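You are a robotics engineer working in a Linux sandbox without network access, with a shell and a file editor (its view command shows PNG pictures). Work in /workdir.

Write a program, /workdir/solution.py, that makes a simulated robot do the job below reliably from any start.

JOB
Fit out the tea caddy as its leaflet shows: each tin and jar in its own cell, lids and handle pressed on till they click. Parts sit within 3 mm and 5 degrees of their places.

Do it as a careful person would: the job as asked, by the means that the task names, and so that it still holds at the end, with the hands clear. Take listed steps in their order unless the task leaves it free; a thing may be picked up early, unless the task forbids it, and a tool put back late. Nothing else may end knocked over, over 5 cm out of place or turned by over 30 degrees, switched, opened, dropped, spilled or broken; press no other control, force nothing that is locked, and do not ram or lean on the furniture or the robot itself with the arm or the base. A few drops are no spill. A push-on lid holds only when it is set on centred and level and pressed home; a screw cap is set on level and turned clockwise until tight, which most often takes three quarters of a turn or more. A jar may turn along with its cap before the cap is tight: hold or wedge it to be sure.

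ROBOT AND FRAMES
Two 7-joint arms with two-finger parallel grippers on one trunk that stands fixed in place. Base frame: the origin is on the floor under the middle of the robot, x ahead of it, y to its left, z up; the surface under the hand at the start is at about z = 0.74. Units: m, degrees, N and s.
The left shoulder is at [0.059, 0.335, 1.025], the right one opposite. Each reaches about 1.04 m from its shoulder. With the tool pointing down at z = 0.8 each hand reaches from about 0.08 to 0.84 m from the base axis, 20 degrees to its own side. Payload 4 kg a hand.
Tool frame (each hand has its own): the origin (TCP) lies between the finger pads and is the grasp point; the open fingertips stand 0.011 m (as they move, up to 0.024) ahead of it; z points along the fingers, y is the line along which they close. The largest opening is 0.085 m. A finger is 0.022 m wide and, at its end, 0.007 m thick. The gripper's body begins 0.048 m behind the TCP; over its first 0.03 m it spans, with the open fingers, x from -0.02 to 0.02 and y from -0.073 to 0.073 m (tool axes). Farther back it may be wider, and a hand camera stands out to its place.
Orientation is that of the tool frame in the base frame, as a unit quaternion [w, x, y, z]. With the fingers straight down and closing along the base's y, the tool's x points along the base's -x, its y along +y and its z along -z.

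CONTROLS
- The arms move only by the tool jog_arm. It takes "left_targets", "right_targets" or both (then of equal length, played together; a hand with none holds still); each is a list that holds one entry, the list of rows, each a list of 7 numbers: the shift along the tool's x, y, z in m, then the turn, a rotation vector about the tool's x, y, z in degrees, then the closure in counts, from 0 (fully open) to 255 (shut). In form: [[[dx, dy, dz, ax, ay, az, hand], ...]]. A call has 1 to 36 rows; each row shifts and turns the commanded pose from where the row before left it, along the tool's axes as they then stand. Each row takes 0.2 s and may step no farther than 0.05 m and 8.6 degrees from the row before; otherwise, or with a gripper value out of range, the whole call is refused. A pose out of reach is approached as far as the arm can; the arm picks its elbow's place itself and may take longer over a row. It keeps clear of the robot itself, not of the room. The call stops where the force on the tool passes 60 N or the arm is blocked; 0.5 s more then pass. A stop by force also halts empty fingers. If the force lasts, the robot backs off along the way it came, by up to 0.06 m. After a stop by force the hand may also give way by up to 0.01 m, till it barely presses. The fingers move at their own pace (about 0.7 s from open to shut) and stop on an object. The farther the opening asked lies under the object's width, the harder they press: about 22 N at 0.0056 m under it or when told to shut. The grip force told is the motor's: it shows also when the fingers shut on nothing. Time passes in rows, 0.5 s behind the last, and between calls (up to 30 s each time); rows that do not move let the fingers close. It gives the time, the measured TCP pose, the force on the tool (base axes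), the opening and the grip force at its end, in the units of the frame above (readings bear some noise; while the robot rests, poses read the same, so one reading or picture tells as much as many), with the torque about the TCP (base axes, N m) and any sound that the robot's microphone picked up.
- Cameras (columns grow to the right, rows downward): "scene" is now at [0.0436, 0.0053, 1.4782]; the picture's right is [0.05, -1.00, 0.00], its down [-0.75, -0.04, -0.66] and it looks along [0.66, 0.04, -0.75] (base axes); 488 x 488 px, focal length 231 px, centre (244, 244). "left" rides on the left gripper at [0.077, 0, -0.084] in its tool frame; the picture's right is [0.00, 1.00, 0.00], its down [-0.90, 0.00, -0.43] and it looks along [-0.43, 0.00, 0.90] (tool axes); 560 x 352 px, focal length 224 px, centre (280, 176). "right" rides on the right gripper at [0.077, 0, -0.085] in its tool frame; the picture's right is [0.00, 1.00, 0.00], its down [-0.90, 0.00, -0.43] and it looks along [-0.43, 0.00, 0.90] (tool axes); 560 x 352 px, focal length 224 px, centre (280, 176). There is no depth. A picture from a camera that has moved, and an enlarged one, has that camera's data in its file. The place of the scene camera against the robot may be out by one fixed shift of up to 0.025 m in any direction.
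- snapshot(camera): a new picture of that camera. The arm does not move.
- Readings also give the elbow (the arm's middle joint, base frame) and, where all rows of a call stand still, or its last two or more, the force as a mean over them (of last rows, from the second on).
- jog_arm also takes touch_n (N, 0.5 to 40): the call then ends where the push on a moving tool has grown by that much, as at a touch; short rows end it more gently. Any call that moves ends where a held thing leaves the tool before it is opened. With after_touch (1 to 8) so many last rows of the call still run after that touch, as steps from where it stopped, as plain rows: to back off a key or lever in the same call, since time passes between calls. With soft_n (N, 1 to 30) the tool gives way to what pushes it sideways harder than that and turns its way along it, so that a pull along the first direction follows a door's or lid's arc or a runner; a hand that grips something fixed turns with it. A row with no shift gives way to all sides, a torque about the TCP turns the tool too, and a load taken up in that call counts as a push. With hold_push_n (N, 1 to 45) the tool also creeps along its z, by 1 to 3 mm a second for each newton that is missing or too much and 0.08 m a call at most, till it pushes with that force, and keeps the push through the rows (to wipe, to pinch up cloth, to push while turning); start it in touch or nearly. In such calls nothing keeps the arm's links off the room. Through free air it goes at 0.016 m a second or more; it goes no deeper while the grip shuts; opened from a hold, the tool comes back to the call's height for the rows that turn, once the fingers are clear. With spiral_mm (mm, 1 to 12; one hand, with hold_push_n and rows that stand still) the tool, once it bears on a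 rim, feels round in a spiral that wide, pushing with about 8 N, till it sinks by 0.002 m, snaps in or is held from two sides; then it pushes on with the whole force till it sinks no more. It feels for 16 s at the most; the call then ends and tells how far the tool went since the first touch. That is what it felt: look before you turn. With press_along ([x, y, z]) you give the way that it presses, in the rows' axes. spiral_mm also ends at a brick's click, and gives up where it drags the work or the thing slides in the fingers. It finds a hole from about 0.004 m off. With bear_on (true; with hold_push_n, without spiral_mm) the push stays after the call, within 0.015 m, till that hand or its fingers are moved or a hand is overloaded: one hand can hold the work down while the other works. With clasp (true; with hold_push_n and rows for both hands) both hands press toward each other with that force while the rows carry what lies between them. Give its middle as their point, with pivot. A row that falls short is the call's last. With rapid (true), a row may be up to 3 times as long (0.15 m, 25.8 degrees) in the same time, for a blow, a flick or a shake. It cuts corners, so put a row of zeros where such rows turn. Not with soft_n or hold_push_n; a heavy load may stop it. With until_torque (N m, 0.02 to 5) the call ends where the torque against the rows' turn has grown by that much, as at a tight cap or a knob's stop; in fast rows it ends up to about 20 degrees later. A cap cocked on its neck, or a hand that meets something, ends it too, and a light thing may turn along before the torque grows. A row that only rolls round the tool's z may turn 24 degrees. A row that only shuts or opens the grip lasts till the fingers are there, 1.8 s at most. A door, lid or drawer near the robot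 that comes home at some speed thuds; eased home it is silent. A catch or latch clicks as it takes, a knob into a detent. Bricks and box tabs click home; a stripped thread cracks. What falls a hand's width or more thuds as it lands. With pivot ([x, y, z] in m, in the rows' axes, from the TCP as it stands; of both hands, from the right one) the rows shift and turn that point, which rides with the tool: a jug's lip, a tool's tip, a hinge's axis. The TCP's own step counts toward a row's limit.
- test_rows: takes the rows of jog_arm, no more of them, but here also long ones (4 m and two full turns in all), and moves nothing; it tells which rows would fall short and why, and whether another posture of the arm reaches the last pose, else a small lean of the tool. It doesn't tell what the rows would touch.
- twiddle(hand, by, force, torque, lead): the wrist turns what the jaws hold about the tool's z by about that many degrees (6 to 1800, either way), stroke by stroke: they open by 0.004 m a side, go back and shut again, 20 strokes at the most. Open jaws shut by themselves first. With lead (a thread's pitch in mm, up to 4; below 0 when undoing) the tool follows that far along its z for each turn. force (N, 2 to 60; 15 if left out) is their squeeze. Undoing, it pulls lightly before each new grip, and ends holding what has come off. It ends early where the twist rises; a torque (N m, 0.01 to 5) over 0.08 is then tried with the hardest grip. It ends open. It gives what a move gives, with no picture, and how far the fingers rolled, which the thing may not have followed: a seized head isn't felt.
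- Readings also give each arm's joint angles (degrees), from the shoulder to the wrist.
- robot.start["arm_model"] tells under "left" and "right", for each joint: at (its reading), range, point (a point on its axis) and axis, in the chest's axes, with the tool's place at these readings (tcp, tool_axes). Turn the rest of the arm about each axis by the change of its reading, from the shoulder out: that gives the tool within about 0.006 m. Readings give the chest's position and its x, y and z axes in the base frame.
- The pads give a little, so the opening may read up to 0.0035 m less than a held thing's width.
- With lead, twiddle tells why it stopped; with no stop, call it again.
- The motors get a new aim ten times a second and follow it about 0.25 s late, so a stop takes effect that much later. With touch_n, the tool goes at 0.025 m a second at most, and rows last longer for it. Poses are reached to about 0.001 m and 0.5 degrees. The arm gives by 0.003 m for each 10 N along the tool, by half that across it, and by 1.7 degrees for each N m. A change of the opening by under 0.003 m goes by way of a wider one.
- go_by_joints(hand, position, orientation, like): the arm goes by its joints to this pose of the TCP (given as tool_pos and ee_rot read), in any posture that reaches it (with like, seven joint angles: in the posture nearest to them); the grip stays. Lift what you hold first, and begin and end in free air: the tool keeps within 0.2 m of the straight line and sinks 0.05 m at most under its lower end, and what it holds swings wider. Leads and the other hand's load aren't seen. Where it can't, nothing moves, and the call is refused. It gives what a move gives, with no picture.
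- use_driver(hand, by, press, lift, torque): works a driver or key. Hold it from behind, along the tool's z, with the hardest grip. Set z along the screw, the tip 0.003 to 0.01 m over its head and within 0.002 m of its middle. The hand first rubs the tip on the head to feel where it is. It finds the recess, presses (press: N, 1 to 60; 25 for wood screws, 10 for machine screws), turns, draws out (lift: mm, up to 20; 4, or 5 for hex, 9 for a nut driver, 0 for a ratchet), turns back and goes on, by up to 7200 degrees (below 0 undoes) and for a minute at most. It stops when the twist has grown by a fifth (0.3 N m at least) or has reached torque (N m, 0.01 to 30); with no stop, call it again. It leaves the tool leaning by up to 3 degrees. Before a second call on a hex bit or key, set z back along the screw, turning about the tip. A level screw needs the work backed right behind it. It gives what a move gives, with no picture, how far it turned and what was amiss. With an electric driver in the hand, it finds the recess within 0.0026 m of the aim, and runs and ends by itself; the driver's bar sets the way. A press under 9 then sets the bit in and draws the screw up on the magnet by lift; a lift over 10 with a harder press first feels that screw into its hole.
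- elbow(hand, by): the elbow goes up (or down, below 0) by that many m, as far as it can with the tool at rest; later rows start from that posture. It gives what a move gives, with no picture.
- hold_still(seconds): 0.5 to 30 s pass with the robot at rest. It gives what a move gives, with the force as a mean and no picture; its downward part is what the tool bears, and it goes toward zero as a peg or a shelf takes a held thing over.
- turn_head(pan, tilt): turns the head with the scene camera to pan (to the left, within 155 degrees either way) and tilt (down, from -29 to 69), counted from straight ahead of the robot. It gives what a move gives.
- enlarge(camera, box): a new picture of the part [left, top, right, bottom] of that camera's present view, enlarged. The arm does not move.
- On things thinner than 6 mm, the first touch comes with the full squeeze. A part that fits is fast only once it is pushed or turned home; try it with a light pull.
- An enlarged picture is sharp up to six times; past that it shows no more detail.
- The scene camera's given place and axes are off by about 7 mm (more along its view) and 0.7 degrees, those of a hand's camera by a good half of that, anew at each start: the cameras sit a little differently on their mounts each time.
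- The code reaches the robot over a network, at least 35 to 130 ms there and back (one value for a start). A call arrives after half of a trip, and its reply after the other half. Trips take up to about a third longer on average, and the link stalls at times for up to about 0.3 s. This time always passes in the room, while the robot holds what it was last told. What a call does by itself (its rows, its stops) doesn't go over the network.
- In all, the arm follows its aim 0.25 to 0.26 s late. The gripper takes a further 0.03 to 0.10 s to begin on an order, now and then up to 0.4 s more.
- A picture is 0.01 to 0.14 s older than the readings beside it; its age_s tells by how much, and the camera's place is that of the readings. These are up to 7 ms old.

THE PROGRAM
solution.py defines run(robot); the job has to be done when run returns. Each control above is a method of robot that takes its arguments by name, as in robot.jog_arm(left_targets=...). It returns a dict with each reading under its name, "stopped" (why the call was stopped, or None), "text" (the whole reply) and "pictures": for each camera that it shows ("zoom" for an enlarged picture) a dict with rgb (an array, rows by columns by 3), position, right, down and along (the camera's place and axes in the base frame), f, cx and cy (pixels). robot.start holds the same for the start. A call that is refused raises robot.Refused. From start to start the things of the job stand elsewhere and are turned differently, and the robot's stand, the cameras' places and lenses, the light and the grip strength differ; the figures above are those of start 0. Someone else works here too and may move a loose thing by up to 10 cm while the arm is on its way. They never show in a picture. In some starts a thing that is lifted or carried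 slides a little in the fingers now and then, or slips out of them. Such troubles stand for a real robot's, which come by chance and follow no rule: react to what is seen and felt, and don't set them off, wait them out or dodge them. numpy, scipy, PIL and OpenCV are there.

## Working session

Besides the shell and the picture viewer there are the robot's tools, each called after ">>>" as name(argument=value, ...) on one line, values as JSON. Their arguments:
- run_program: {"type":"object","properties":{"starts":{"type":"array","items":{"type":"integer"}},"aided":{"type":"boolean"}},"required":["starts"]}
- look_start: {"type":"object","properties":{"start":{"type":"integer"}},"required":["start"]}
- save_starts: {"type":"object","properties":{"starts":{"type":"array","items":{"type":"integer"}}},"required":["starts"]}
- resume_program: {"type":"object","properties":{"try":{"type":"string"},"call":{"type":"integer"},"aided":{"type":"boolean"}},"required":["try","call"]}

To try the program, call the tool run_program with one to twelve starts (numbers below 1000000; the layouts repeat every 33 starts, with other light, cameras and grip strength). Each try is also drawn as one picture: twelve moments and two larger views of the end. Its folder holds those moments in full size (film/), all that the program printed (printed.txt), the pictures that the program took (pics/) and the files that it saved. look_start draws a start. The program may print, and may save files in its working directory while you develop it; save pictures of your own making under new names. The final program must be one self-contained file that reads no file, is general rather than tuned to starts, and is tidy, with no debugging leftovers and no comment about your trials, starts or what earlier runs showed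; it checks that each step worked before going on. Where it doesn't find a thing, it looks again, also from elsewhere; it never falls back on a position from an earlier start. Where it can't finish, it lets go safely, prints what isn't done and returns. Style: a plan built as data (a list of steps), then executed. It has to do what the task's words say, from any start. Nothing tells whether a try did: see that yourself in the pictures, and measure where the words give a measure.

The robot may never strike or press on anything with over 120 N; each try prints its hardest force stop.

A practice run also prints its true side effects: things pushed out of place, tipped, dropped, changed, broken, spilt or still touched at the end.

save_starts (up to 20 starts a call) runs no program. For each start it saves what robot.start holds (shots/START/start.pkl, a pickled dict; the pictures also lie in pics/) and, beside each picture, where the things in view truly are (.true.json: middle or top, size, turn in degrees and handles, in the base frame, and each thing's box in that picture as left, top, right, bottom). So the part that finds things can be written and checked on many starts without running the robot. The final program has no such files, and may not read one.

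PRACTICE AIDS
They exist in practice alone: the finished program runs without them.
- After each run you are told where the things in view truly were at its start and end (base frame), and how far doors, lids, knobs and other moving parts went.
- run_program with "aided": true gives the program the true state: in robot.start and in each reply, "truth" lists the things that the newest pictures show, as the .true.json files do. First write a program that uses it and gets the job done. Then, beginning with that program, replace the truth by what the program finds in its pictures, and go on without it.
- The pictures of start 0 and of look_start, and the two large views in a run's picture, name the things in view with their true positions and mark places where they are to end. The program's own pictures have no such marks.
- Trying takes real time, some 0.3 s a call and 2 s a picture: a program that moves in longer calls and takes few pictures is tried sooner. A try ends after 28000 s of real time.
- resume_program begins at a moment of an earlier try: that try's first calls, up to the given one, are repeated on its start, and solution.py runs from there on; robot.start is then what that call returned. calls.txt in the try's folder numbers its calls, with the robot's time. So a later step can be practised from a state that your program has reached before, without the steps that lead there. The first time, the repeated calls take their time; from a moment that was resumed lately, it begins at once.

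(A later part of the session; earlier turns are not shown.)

View /workdir/v/a.png

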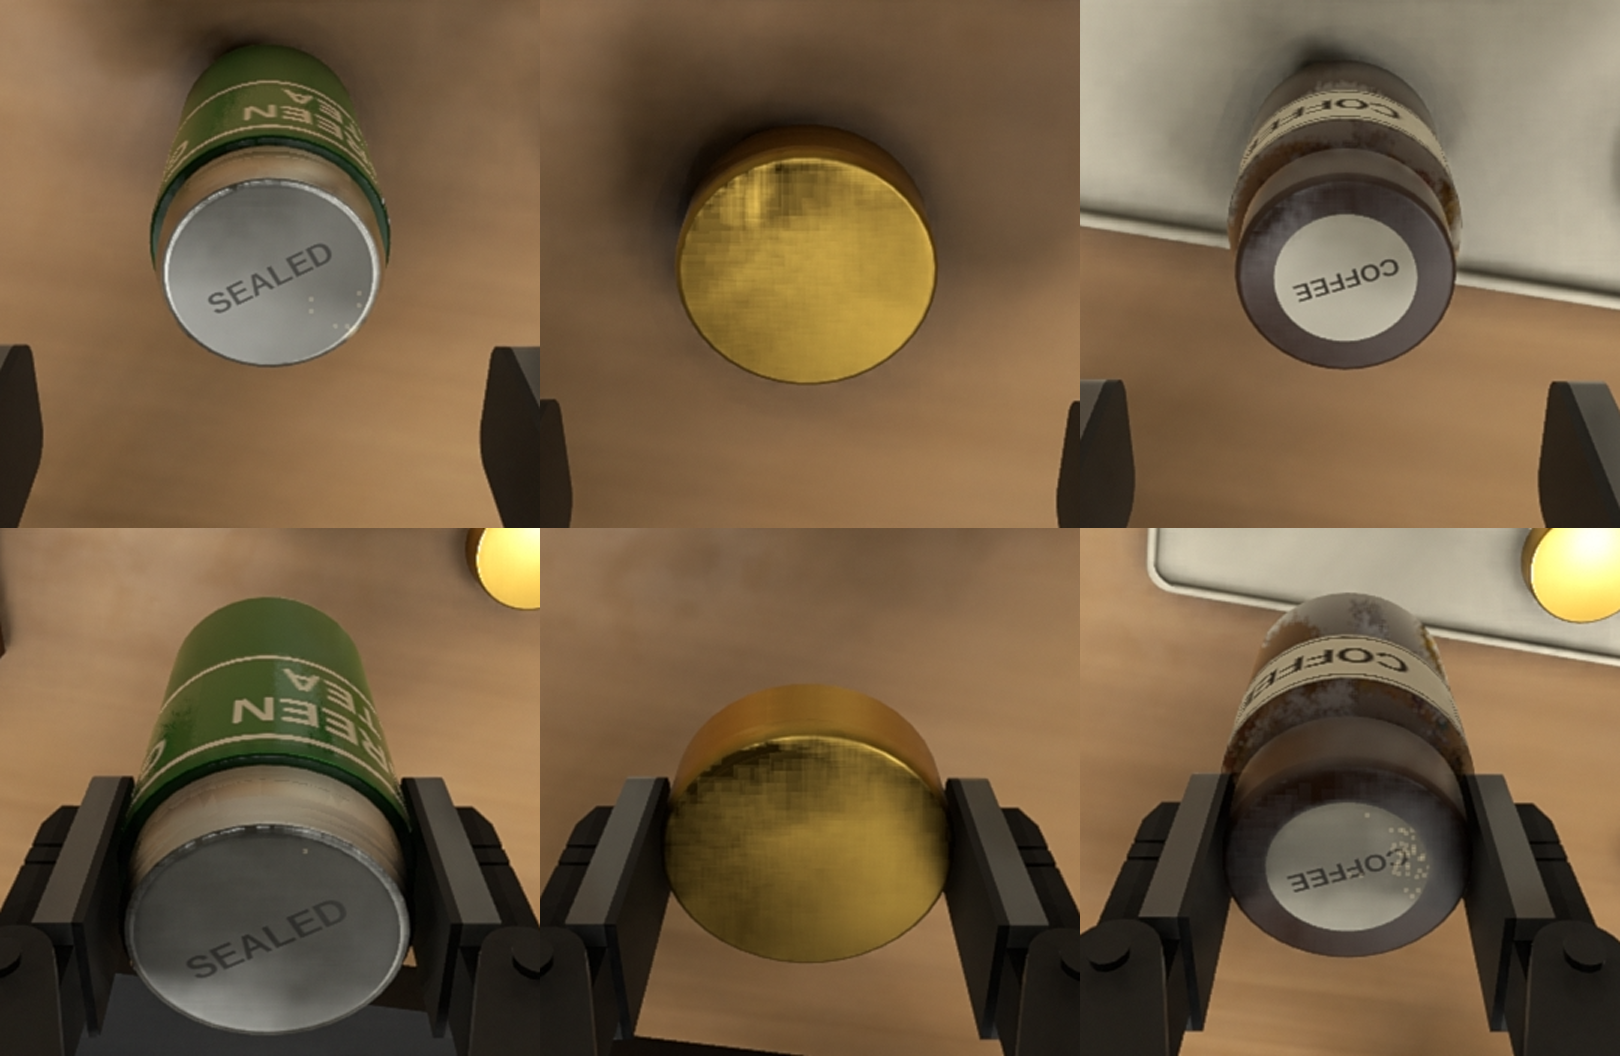

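```bash
cd /workdir && ls -la . src exp runs && cat src/00_head.py src/10_geometry.py
```

```text
.:
total 64
drwxr-xr-x  9 agent agent 4096 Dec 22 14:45 .
drwxr-xr-x 22 root  root  4096 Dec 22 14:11 ..
drwxr-xr-x  2 agent agent 4096 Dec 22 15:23 exp
-rw-r--r--  1 agent agent    0 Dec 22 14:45 log.txt
-rw-r--r--  1 agent agent  610 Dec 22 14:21 mont.py
drwxr-xr-x  2 agent agent 4096 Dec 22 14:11 pics
drwxr-xr-x 11 agent agent 4096 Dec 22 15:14 runs
drwxr-xr-x 35 agent agent 4096 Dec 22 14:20 shots
-rw-r--r--  1 agent agent  356 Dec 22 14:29 show.py
-rw-r--r--  1 agent agent 8725 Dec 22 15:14 solution.py
drwxr-xr-x  2 agent agent 4096 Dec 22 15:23 src
drwxr-xr-x  3 agent agent 4096 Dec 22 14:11 start0
-rw-r--r--  1 agent agent  570 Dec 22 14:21 t1.py
-rw-r--r--  1 agent agent  824 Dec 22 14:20 tab.py
drwxr-xr-x  2 agent agent 4096 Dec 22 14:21 v

exp:
total 88
drwxr-xr-x 2 agent agent 4096 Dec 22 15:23 .
drwxr-xr-x 9 agent agent 4096 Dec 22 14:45 ..
-rw-r--r-- 1 agent agent 4176 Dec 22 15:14 arm1.py
-rw-r--r-- 1 agent agent 2331 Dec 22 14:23 base0.py
-rw-r--r-- 1 agent agent 2000 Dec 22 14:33 base1.py
-rw-r--r-- 1 agent agent  256 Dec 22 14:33 c1.npy
-rw-r--r-- 1 agent agent 1884 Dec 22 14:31 c1.py
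-rw-r--r-- 1 agent agent 1933 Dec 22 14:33 c1b.py
-rw-r--r-- 1 agent agent  948 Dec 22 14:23 e1.py
-rw-r--r-- 1 agent agent 1216 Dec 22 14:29 e2.py
-rw-r--r-- 1 agent agent 1624 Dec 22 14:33 e3.py
-rw-r--r-- 1 agent agent 2099 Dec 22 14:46 e4.py
-rw-r--r-- 1 agent agent 1642 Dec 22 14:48 e5.py
-rw-r--r-- 1 agent agent 1543 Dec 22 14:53 e6.py
-rw-r--r-- 1 agent agent 1904 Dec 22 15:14 e7.py
-rw-r--r-- 1 agent agent 1418 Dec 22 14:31 fit0.py
-rw-r--r-- 1 agent agent  636 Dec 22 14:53 ins.py
-rw-r--r-- 1 agent agent  308 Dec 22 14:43 m1.py
-rw-r--r-- 1 agent agent  885 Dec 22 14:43 m2.py
-rw-r--r-- 1 agent agent  742 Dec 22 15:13 m3.py
-rw-r--r-- 1 agent agent  274 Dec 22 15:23 m4.py

runs:
total 44
drwxr-xr-x 11 agent agent 4096 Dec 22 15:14 .
drwxr-xr-x  9 agent agent 4096 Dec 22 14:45 ..
drwxr-xr-x  3 agent agent 4096 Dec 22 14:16 002_start1
drwxr-xr-x  4 agent agent 4096 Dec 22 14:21 004_start0
drwxr-xr-x  4 agent agent 4096 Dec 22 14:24 005_start0
drwxr-xr-x  4 agent agent 4096 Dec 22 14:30 006_start0
drwxr-xr-x  4 agent agent 4096 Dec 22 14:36 007_start0
drwxr-xr-x  4 agent agent 4096 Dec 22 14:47 008_start0
drwxr-xr-x  4 agent agent 4096 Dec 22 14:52 009_start0
drwxr-xr-x  4 agent agent 4096 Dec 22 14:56 010_start0
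drwxr-xr-x  4 agent agent 4096 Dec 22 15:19 011_start0

src:
total 32
drwxr-xr-x 2 agent agent  4096 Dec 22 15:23 .
drwxr-xr-x 9 agent agent  4096 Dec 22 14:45 ..
-rw-r--r-- 1 agent agent   210 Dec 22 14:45 00_head.py
-rw-r--r-- 1 agent agent  6208 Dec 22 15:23 10_geometry.py
-rw-r--r-- 1 agent agent 11850 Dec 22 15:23 30_vision.py
import itertools
from dataclasses import dataclass, field

import cv2
import numpy as np
from numpy.linalg import inv, norm
from scipy.optimize import least_squares
from scipy.spatial.transform import Rotation

# ---------------------------------------------------------------- geometry
# Poses are 4 x 4 matrices in the base frame, lengths are in m and angles in degrees.

UP = np.array([0.0, 0.0, 1.0])
FINGERS_DOWN = np.diag([1.0, -1.0, -1.0])


def pose(position=(0, 0, 0), rotation=np.eye(3)):
    matrix = np.eye(4)
    matrix[:3, :3], matrix[:3, 3] = rotation, position
    return matrix


def turn(x=0.0, y=0.0, z=0.0):
    """The rotation matrix of a rotation vector."""
    return cv2.Rodrigues(np.radians([x, y, z]))[0]


def turn_vector(rotation):
    return Rotation.from_matrix(rotation[:3, :3]).as_rotvec(degrees=True)


def upright(position, yaw=0.0):
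    return pose(position, turn(z=yaw))


def shifted(frame, shift):
    return pose(frame[:3, 3] + shift, frame[:3, :3])


def apply(frame, points):
    return np.asarray(points, float) @ frame[:3, :3].T + frame[:3, 3]


def unit(vectors):
    return vectors / np.maximum(norm(vectors, axis=-1, keepdims=True), 1e-12)


def wrap(angle):
    return (angle + 180.0) % 360.0 - 180.0


def bearing(vector):
    return np.degrees(np.arctan2(vector[1], vector[0]))


def swing(start, end):
    """The rotation vector of the shortest turn from one direction to another."""
    axis = np.cross(start, end)
    return unit(axis) * np.degrees(np.arctan2(norm(axis), np.dot(start, end)))


def lean(frame):
    """How far the frame's z axis is from the vertical."""
    return norm(swing(UP, frame[:3, 2]))


def tool_axes(heading, pitch=0.0, roll=0.0):
    """Fingers down with the camera's side toward `heading`; a pitch swings the tips to that side."""
    return turn(z=heading) @ FINGERS_DOWN @ turn(x=roll) @ turn(y=pitch)


def heading_and_swing(frame):
    tilt = swing(-UP, frame[:3, 2])
    return bearing(turn(*tilt).T @ frame[:3, 0]), tilt


def axes_along(direction):
    return turn(*swing(UP, unit(direction))) if unit(direction)[2] > -0.999 else FINGERS_DOWN


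def spread(start, end, spacing, least=2):
    return np.linspace(start, end, max(least, int(norm(np.subtract(end, start)) / spacing) + 2))


def circle(count):
    angles = np.arange(count) * 2 * np.pi / count
    return np.stack([np.cos(angles), np.sin(angles), np.zeros(count)], 1)


def box_edges(low, high):
    corners = [np.where(pick, high, low) for pick in itertools.product((0, 1), repeat=3)]
    return [(a, b) for a, b in itertools.combinations(corners, 2) if np.count_nonzero(a != b) == 1]


def rectangle(half_x, half_y, z):
    corners = [np.array([x * half_x, y * half_y, z]) for x, y in ((1, 1), (-1, 1), (-1, -1), (1, -1))]
    return list(zip(corners, corners[1:] + corners[:1]))


class Solids:
    """A set of boxes and cylinders, for hidden lines and for clearances. Sets are joined by +."""

    def __init__(self, frames=(), halves=(), rounds=(), wire=()):
        self.frames = np.reshape(frames, (-1, 4, 4))
        self.halves = np.reshape(halves, (-1, 3))
        self.rounds = np.array(rounds, bool)
        self.wire = np.reshape(wire, (-1, 3))

    @staticmethod
    def box(corner, opposite):
        low, high = np.minimum(corner, opposite), np.maximum(corner, opposite)
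        wire = np.vstack([spread(a, b, 0.008) for a, b in box_edges(low, high)])
        return Solids(pose((low + high) / 2), (high - low) / 2, [False], wire)

    @staticmethod
    def rod(start, end, radius):
        start, end = np.array(start, float), np.array(end, float)
        frame, half = pose((start + end) / 2, axes_along(end - start)), norm(end - start) / 2
        ring = circle(max(6, int(radius * 700))) * radius
        wire = np.vstack([ring + UP * z for z in spread(-half, half, max(0.008, radius))])
        return Solids(frame, (radius, radius, half), [True], apply(frame, wire))

    def __add__(self, other):
        return Solids(*(np.concatenate(pair) for pair in zip(vars(self).values(), vars(other).values())))

    def moved(self, frame):
        return Solids(frame @ self.frames, self.halves, self.rounds, apply(frame, self.wire))

    def near(self, point, radius):
        keep = self.distances([point])[:, 0] < radius
        return Solids(self.frames[keep], self.halves[keep], self.rounds[keep],
                      self.wire[norm(self.wire - point, axis=1) < radius])

    def local(self, points):
        return (np.asarray(points)[None] - self.frames[:, None, :3, 3]) @ self.frames[:, :3, :3]

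    def distances(self, points):
        """The signed distance of each point from each solid."""
        local = self.local(points)
        out = np.abs(local) - self.halves[:, None]
        out[self.rounds, :, 0] = norm(local[self.rounds, :, :2], axis=2) - self.halves[self.rounds, :1]
        out[self.rounds, :, 1] = -1.0
        return norm(np.maximum(out, 0), axis=2) + np.minimum(out.max(2), 0)

    def gap(self, other, enough=0.03):
        """The least distance between the two sets, as far as it is under `enough`."""
        least = enough
        for solids, wire in ((self, other.wire), (other, self.wire)):
            if len(solids.wire):
                low, high = solids.wire.min(0) - enough, solids.wire.max(0) + enough
                close = wire[np.all((wire > low) & (wire < high), 1)]
                least = min(least, solids.distances(close).min(initial=enough))
        return least

    def hide(self, eye, points, grow=0.0):
        """Which of the points are out of the eye's sight."""
        origin = self.local([eye])
        ray = self.local(points) - origin
        ray[np.abs(ray) < 1e-9] = 1e-9
        halves = np.maximum(self.halves + grow, 1e-5)[:, None]
        middle, span = -origin / ray, halves / np.abs(ray)
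        enter, leave = middle - span, middle + span
        square = (ray[..., :2] ** 2).sum(2)
        middle = -(ray * origin)[..., :2].sum(2) / square
        inside = middle ** 2 - ((origin[..., :2] ** 2).sum(2) - halves[..., 0] ** 2) / square
        span = np.sign(inside) * np.sqrt(np.abs(inside))
        enter[self.rounds, :, 0], leave[self.rounds, :, 0] = (middle - span)[self.rounds], (middle + span)[self.rounds]
        enter, leave = enter.max(2), leave.min(2)
        return ((enter < leave) & (enter < 1) & (leave > 0)).any(0)


def join(sets):
    return sum(sets, Solids())
```

```bash
cd /workdir && cat src/30_vision.py && cat exp/arm1.py && cat exp/ins.py
```

```text
# ---------------------------------------------------------------- seeing
# Things are found by sweeping their outline over a picture and measured by fitting their edges to it.

DIRECTIONS = 8          # edge directions told apart in a sweep
WEAK_EDGE = 0.035       # relative change of colour per pixel that just counts as an edge


@dataclass
class Camera:
    """What has been learnt about a camera's mount: its true frame is the given one @ correction."""
    doubt: tuple
    correction: np.ndarray = field(default_factory=pose)


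class Picture:
    def __init__(self, shot, camera, arms):
        self.rgb = np.asarray(shot["rgb"], np.float32)
        axes = Rotation.from_matrix(np.stack([shot["right"], shot["down"], shot["along"]], 1)).as_matrix()
        self.given, self.camera, self.arms = pose(shot["position"], axes), camera, arms
        self.focal, self.centre = shot["f"], np.array([shot["cx"], shot["cy"]]) - 0.5
        self.size = np.array(self.rgb.shape[1::-1])
        self.smooth = cv2.GaussianBlur(self.rgb, (0, 0), 0.7)
        self.maps = {}

    @property
    def frame(self):
        return self.given @ self.camera.correction

    @property
    def eye(self):
        return self.frame[:3, 3]

    def project(self, points):
        local = apply(inv(self.frame), points)
        return local[..., :2] / np.maximum(local[..., 2:], 1e-3) * self.focal + self.centre

    def pixels_per_m(self, points):
        return self.focal / np.maximum(apply(inv(self.frame), points)[..., 2], 0.02)

    def inside(self, pixels, border=3):
        return np.all((pixels >= border) & (pixels < self.size - 1 - border), -1)

    def shows(self, points, solids=None):
        seen = self.inside(self.project(points))
        seen[seen] = ~self.arms.hide(self.eye, points[seen], 0.0015)
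        if solids is not None:
            seen[seen] = ~solids.hide(self.eye, points[seen], -0.0002)
        return seen

    def colours(self, pixels):
        at = np.float32(pixels).reshape(len(pixels), -1, 2)
        found = cv2.remap(self.smooth, at, None, cv2.INTER_LINEAR, borderMode=cv2.BORDER_REPLICATE)
        return found.reshape(*pixels.shape[:-1], 3)

    def edge_maps(self, slack):
        """For each direction, from 0 to 1, how clear an edge lies within `slack` pixels."""
        if slack not in self.maps:
            level = cv2.GaussianBlur(self.rgb.mean(2), (0, 0), 2) + 30
            across, down = (cv2.Sobel(self.smooth, cv2.CV_32F, *order, scale=0.25) for order in ((1, 0), (0, 1)))
            xx, yy, xy = ((a * b).mean(2) for a, b in ((across, across), (down, down), (across, down)))
            clear = np.clip(np.sqrt(xx + yy) / level / WEAK_EDGE - 0.5, 0, 2) / 2
            normal = np.arctan2(2 * xy, xx - yy) / 2
            disc = cv2.getStructuringElement(cv2.MORPH_ELLIPSE, (2 * slack + 1,) * 2)
            maps = [clear * np.cos(normal - k * np.pi / DIRECTIONS) ** 12 for k in range(DIRECTIONS)]
            self.maps[slack] = np.stack([cv2.GaussianBlur(cv2.dilate(np.float32(m), disc), (0, 0), 0.3 + slack / 2)
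                                         for m in maps])
        return self.maps[slack]

    def nearest_edges(self, pixels, normals, reach):
        """How far along its normal each pixel lies from the likeliest edge within reach, or nan."""
        steps = np.arange(-np.ceil(reach) - 2, np.ceil(reach) + 2.1, 0.5)
        line = pixels[:, None] + steps[:, None] * normals[:, None]
        beside = normals[:, None, ::-1] * [1.2, -1.2]
        profile = sum(self.colours(line + k * beside) for k in (-1, 0, 1)) / 3
        change = norm(profile[:, 4:] - profile[:, :-4], axis=2) / np.sqrt(3)
        clear = (change / ((profile[:, 4:] + profile[:, :-4]).mean(2) / 2 + 30))[:, 1:-1]
        before, here, after, steps = change[:, :-2], change[:, 1:-1], change[:, 2:], steps[3:-3]
        peaks = (here >= before) & (here > after) & (clear > WEAK_EDGE)
        worth = peaks * np.sqrt(np.minimum(clear, 0.3)) * np.exp(-1.5 * (steps / reach) ** 2)
        best = np.arange(len(pixels)), worth.argmax(1)
        fraction = (after - before)[best] / np.maximum(2 * here - before - after, 1e-6)[best] / 4
        return np.where(worth[best] > 0, steps[best[1]] + fraction, np.nan)


def matched_edges(thing, picture, reach, others):
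    """The thing's edge points in sight, their normals in the picture and the pixels they are seen at."""
    frame = thing.frame
    points, tangents = thing.kind.edges(apply(inv(frame), picture.eye))
    seen = picture.shows(apply(frame, points), others + thing.solids)
    points, tangents = points[seen], tangents[seen]
    if not len(points):
        return points, np.zeros((0, 2)), np.zeros((0, 2)), np.zeros(0)
    pixels = picture.project(apply(frame, points))
    normals = unit(picture.project(apply(frame, points + 1e-4 * tangents)) - pixels)[:, ::-1] * [1, -1]
    scale = np.median(picture.pixels_per_m(apply(frame, points)))
    offsets = picture.nearest_edges(pixels, normals, max(1.5, reach * scale))
    return points, normals, pixels + offsets[:, None] * normals, offsets


def support(thing, pictures, others=Solids()):
    """The share of the thing's edge points in sight that lie on an edge in the pictures."""
    hits = []
    for picture in pictures:
        offsets = matched_edges(thing, picture, 0.001, others)[3]
        hits.extend(np.abs(offsets) < 0.7 + 0.0003 * picture.pixels_per_m(thing.middle))
    return np.sum(hits) / max(len(hits), 25)


def fit(things, pictures, doubt, reaches=(0.003, 0.002, 0.001, 0.0007), others=Solids(), axes=np.eye(3), cameras=()):
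    """Moves the things, and corrects the cameras, till the edges match.

    `doubt` tells how far a thing may be off along (m) and about (degrees) the given axes.
    """
    owners = list(things) + list(cameras)
    doubts = np.array([doubt] * len(things) + [camera.doubt for camera in cameras], float)
    doubts[:, 3:] = np.radians(doubts[:, 3:])
    stiffness, total = 1 / doubts.ravel() ** 2, np.zeros(doubts.size)
    for reach in reaches:
        matches = []
        for (index, thing), picture in itertools.product(enumerate(things), pictures):
            rest = others + join(other.solids for other in things if other is not thing)
            points, normals, pixels, offsets = matched_edges(thing, picture, reach, rest)
            found = np.isfinite(offsets)
            matches.append((index, picture, points[found], normals[found], pixels[found]))
        for _ in range(4):
            matrix, vector = np.diag(stiffness), -stiffness * total
            for index, picture, points, normals, pixels in matches:
                thing, view = things[index], picture.frame
                points = apply(thing.frame, points)
                local = apply(inv(view), points)
                scale = picture.focal / local[:, 2]
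                miss = ((pixels - picture.project(points)) * normals).sum(1)
                slope = np.column_stack([normals, -(normals * local[:, :2]).sum(1) / local[:, 2]]) * scale[:, None]
                push = slope @ view[:3, :3].T
                rows = np.zeros((len(points), len(owners), 6))
                rows[:, index] = np.hstack([push @ axes, np.cross(points - thing.middle, push) @ axes])
                for number, camera in enumerate(cameras, len(things)):
                    if camera is picture.camera:
                        rows[:, number] = -np.hstack([slope, np.cross(local, slope)])
                rows = rows.reshape(len(points), doubts.size)
                noise = 0.6 + 0.0002 * scale
                weight = 1 / noise ** 2 / (1 + (miss / np.maximum(0.4, reach * scale / 3)) ** 2) ** 2
                matrix += rows.T @ (rows * weight[:, None])
                vector += rows.T @ (weight * miss)
            change = np.linalg.solve(matrix, vector)
            total += change
            for owner, step in zip(owners, change.reshape(-1, 6)):
                if isinstance(owner, Camera):
                    owner.correction = owner.correction @ pose(step[:3], turn(*np.degrees(step[3:])))
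                else:
                    about = pose(owner.middle, axes)
                    owner.frame = about @ pose(step[:3], turn(*np.degrees(step[3:]))) @ inv(about) @ owner.frame


def sweep(points, tangents, pictures, shifts, spacing):
    """How well the edge points match the pictures at each of the shifts, from 0 to 1."""
    total, count = np.zeros(len(shifts)), np.zeros(len(shifts))
    for picture in pictures:
        back = inv(picture.frame).astype(np.float32)
        inside = picture.inside(picture.project(points.mean(0) + shifts), -60)
        if not inside.any():
            continue
        scale = np.median(picture.pixels_per_m(points.mean(0) + shifts[inside]))
        maps = picture.edge_maps(int(np.clip(round(0.4 * spacing * scale), 0, 8)))
        moves = np.float32(shifts[inside] @ back[:3, :3].T).T
        sums, counts = np.zeros((2, moves.shape[1]), np.float32)
        for point, tangent in zip(np.float32(apply(back, points)), np.float32(tangents @ back[:3, :3].T)):
            depth = np.maximum(moves[2] + point[2], 1e-3)
            x, y = (moves[0] + point[0]) / depth, (moves[1] + point[1]) / depth
            normal = np.arctan2(tangent[0] - x * tangent[2], y * tangent[2] - tangent[1])
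            column, row = (np.rint(v * picture.focal + c).astype(int) for v, c in zip((x, y), picture.centre))
            seen = (column >= 0) & (column < picture.size[0]) & (row >= 0) & (row < picture.size[1])
            direction = np.rint(normal * DIRECTIONS / np.pi).astype(int) % DIRECTIONS
            sums += maps[direction, row * seen, column * seen] * seen
            counts += seen
        total[inside] += sums
        count[inside] += counts
    return total / np.maximum(count, 0.8 * len(points))


def grid(low, high, spacing):
    steps = [np.arange(a, b + 1e-9, spacing) for a, b in zip(low, high)]
    return np.stack(np.meshgrid(*steps, indexing="ij"), -1).reshape(-1, len(steps))


def best_matches(kind, pictures, low, high, floor, yaws, spacing, count):
    """The frames, between two corners and upright on the floor, where the kind's outline matches best."""
    places = grid([*low[:2], floor], [*high[:2], floor], spacing)
    points, tangents = kind.outline
    scores = np.array([sweep(points @ turn(z=yaw).T, tangents @ turn(z=yaw).T, pictures, places, spacing)
                       for yaw in yaws])
    yaw_at, score = np.asarray(yaws)[scores.argmax(0)], scores.max(0)
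    frames = []
    while len(frames) < count and score.max() > 0.25:
        best = score.argmax()
        frames.append(upright(places[best], yaw_at[best]))
        score[norm(places - places[best], axis=1) < 0.015] = 0
    return frames


def nudge(thing, pictures, moves, spacing, others=Solids()):
    """Gives the thing that one of the moves, each a shift after a turn about its middle, that matches best."""
    shifts, turns = moves
    start, middle, best = thing.frame, thing.middle, -1.0
    sights = []
    for picture in pictures:
        points, tangents = thing.kind.edges(apply(inv(start), picture.eye))
        seen = np.flatnonzero(picture.shows(apply(start, points), others + thing.solids))
        seen = seen[::len(seen) // 120 + 1]
        if len(seen) > 5:
            sights.append((picture, apply(start, points[seen]), tangents[seen] @ start[:3, :3].T))
    for rotation in turns if sights else ():
        score = sum(sweep((points - middle) @ rotation.T + middle, tangents @ rotation.T, [picture], shifts, spacing)
                    for picture, points, tangents in sights) / len(sights)
        score -= 0.5 * norm(shifts, axis=1) + 0.001 * norm(turn_vector(rotation))
        if score.max() > best:
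            best = score.max()
            thing.frame = pose(middle + shifts[score.argmax()], rotation) @ pose(-middle) @ start
import pickle
LOG=open('log.txt','w'); PICS=[]
def log(*a): print(*a,file=LOG,flush=True)
class Arm:
    def __init__(self, robot, side, shared):
        self.robot, self.side, self.shared = robot, side, shared
        if 'arm_model' not in robot.start: log('NO arm_model',list(robot.start))
        model = robot.start["arm_model"][side] if 'arm_model' in robot.start else {'point':[0,[.06,.335 if side=='left' else -.335,0]],'axis':[[0,0,-1 if side=='left' else 1]]*7,'tool_axes':[[0,0,-1]]*3}
        self.shoulder = np.array(model["point"][1]) + np.array([0,0,1.0248])
        self.roll_sign = -np.sign(np.dot(model["axis"][6], model["tool_axes"][2]))
        self.aim = self.pose
        self.closure = 0 if self.read('grip_width')>.08 else 255
    def read(self, name): return self.shared['r'][f"{self.side}_{name}"]
    @property
    def pose(self):
        w, x, y, z = self.read("ee_rot")
        return pose(self.read("tool_pos"), Rotation.from_quat([x, y, z, w]).as_matrix())
    def twist(self, frame): return wrap(heading_and_swing(frame)[0] - bearing(frame[:3, 3] - self.shoulder))
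    def jog(self, rows, **options):
        r=self.shared['r'] = self.robot.jog_arm(**{f"{self.side}_targets": [[[float(v) for v in row] for row in rows]]}, **options)
        return r
    def rep(self,goal,tag=''):
        r=self.shared['r']; e=self.pose@inv(goal)
        extra={k:v for k,v in r.items() if not k.startswith(('left_','right_','chest','head','time_s','text','pictures','truth','left joints','right joints','stopped','stops')) and v}
        log(self.side[0],tag,goal[:3,3].round(4),'e',((self.pose-goal)[:3,3]*1e3).round(1),turn_vector(e).round(1),'F',self.read('force'),'w',self.read('grip_width'),(r['stopped'] or '')[28:70],extra or '')
    def move(self, goal, step=0.045, tag='', **options):
        start=self.aim
        h0,s0=heading_and_swing(start); h1,s1=heading_and_swing(goal)
        guess=self.roll_sign*self.read('joint angles')[6]+bearing(start[:3,3]-self.shoulder)
        h0=guess+wrap(h0-guess); h1=bearing(goal[:3,3]-self.shoulder)+self.twist(goal)
        n=int(max(1,np.ceil(norm(goal[:3,3]-start[:3,3])/step),np.ceil((abs(h1-h0)+norm(s1-s0))/8)))
        way=[start]+[pose(start[:3,3]*(1-u)+goal[:3,3]*u,turn(*(s0*(1-u)+s1*u))@tool_axes(h0+(h1-h0)*u)) for u in np.arange(1,n+1)/n]
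        rows=[[*d[:3,3],*turn_vector(d),self.closure] for d in (inv(a)@b for a,b in zip(way,way[1:]))]
        for i in range(0,n,36):
            r=self.jog(rows[i:i+36],**options)
            if r['stopped']: break
        self.aim=goal
        if 'hold_push_n' in options or (r['stopped'] and "row's line" not in r['stopped']): self.aim=self.pose
        elif r['stopped']:
            self.aim=min([pose(start[:3,3]*(1-u)+goal[:3,3]*u,goal[:3,:3]) for u in np.linspace(0,1,400)],key=lambda T:norm(T[:3,3]-self.pose[:3,3]))
        self.rep(goal,tag); return r['stopped']
    def settle(self, goal, tol=0.0004):
        for i in range(6):
            e=goal[:3,3]-self.pose[:3,3]; w=turn_vector(goal@inv(self.pose))
            if norm(e[:2])<tol and norm(w)<0.25: break
            self.move(pose(self.aim[:3,3]+e*.7,turn(*w*.7)@self.aim[:3,:3]),tag='settle')
        self.rep(goal,'settled')
    def grip(self,c): self.closure=c; self.jog([[0]*6+[c]]); self.rep(self.aim,'grip')
    def pic(s,box=None,tag=''):
        r=s.robot.snapshot(camera=s.side) if box is None else s.robot.enlarge(camera=s.side,box=[int(b) for b in box])
        p=dict(list(r['pictures'].values())[0]); p.update(cam=s.side,tag=tag,tcp=s.pose,w=s.read('grip_width'),other={h:(s.shared['r'][h+'_tool_pos'],s.shared['r'][h+'_ee_rot']) for h in ('left','right')})
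        PICS.append(p); pickle.dump(PICS,open('pics.pkl','wb')); return p
    def zoom(s,X,half,tag=''):
        d=apply(inv(s.pose),X)-[0.077,0,-0.084]
        z=d@[-.43,0,.903]; u=280+224*d[1]/z; v=176+224*(d@[-.903,0,-.43])/z; w=min(224*half/z,175)
        u=np.clip(u,w*1.59,560-w*1.59); v=np.clip(v,w,352-w)
        return s.pic([u-w*1.59,v-w,u+w*1.59,v+w],tag)
def view(X,heading,pitch,dist):
    R=tool_axes(heading,pitch); return pose(np.array(X)-R@(np.array([0.077,0,-0.084])+dist*np.array([-.3,0,.954])),R)
def insert(L,T,rim):
    L.move(shifted(T,UP*(rim+.004)),0.01)
    st=L.move(shifted(T,UP*(rim-.007)),0.0015,touch_n=2)
    for k in range(3):
        if L.pose[2,3]<T[2,3]+rim-.005: break
        pts=[np.array([np.cos(a),np.sin(a),0])*r for a,r in zip(np.arange(1,25)*np.pi/3.5,np.linspace(.0006,.002,24))]
        pts=[np.zeros(3)]+pts+[np.zeros(3)]; Rm=L.aim[:3,:3]
        r=L.jog([[*(Rm.T@(b-a)),0,0,0,255] for a,b in zip(pts,pts[1:])],hold_push_n=2,press_along=[float(x) for x in Rm.T@-UP]); L.aim=L.pose; L.rep(T,'wiggled')
    else: return False
    g=L.aim.copy(); g[2,3]=T[2,3]-.003
    L.move(g,0.004,touch_n=6); return True
```

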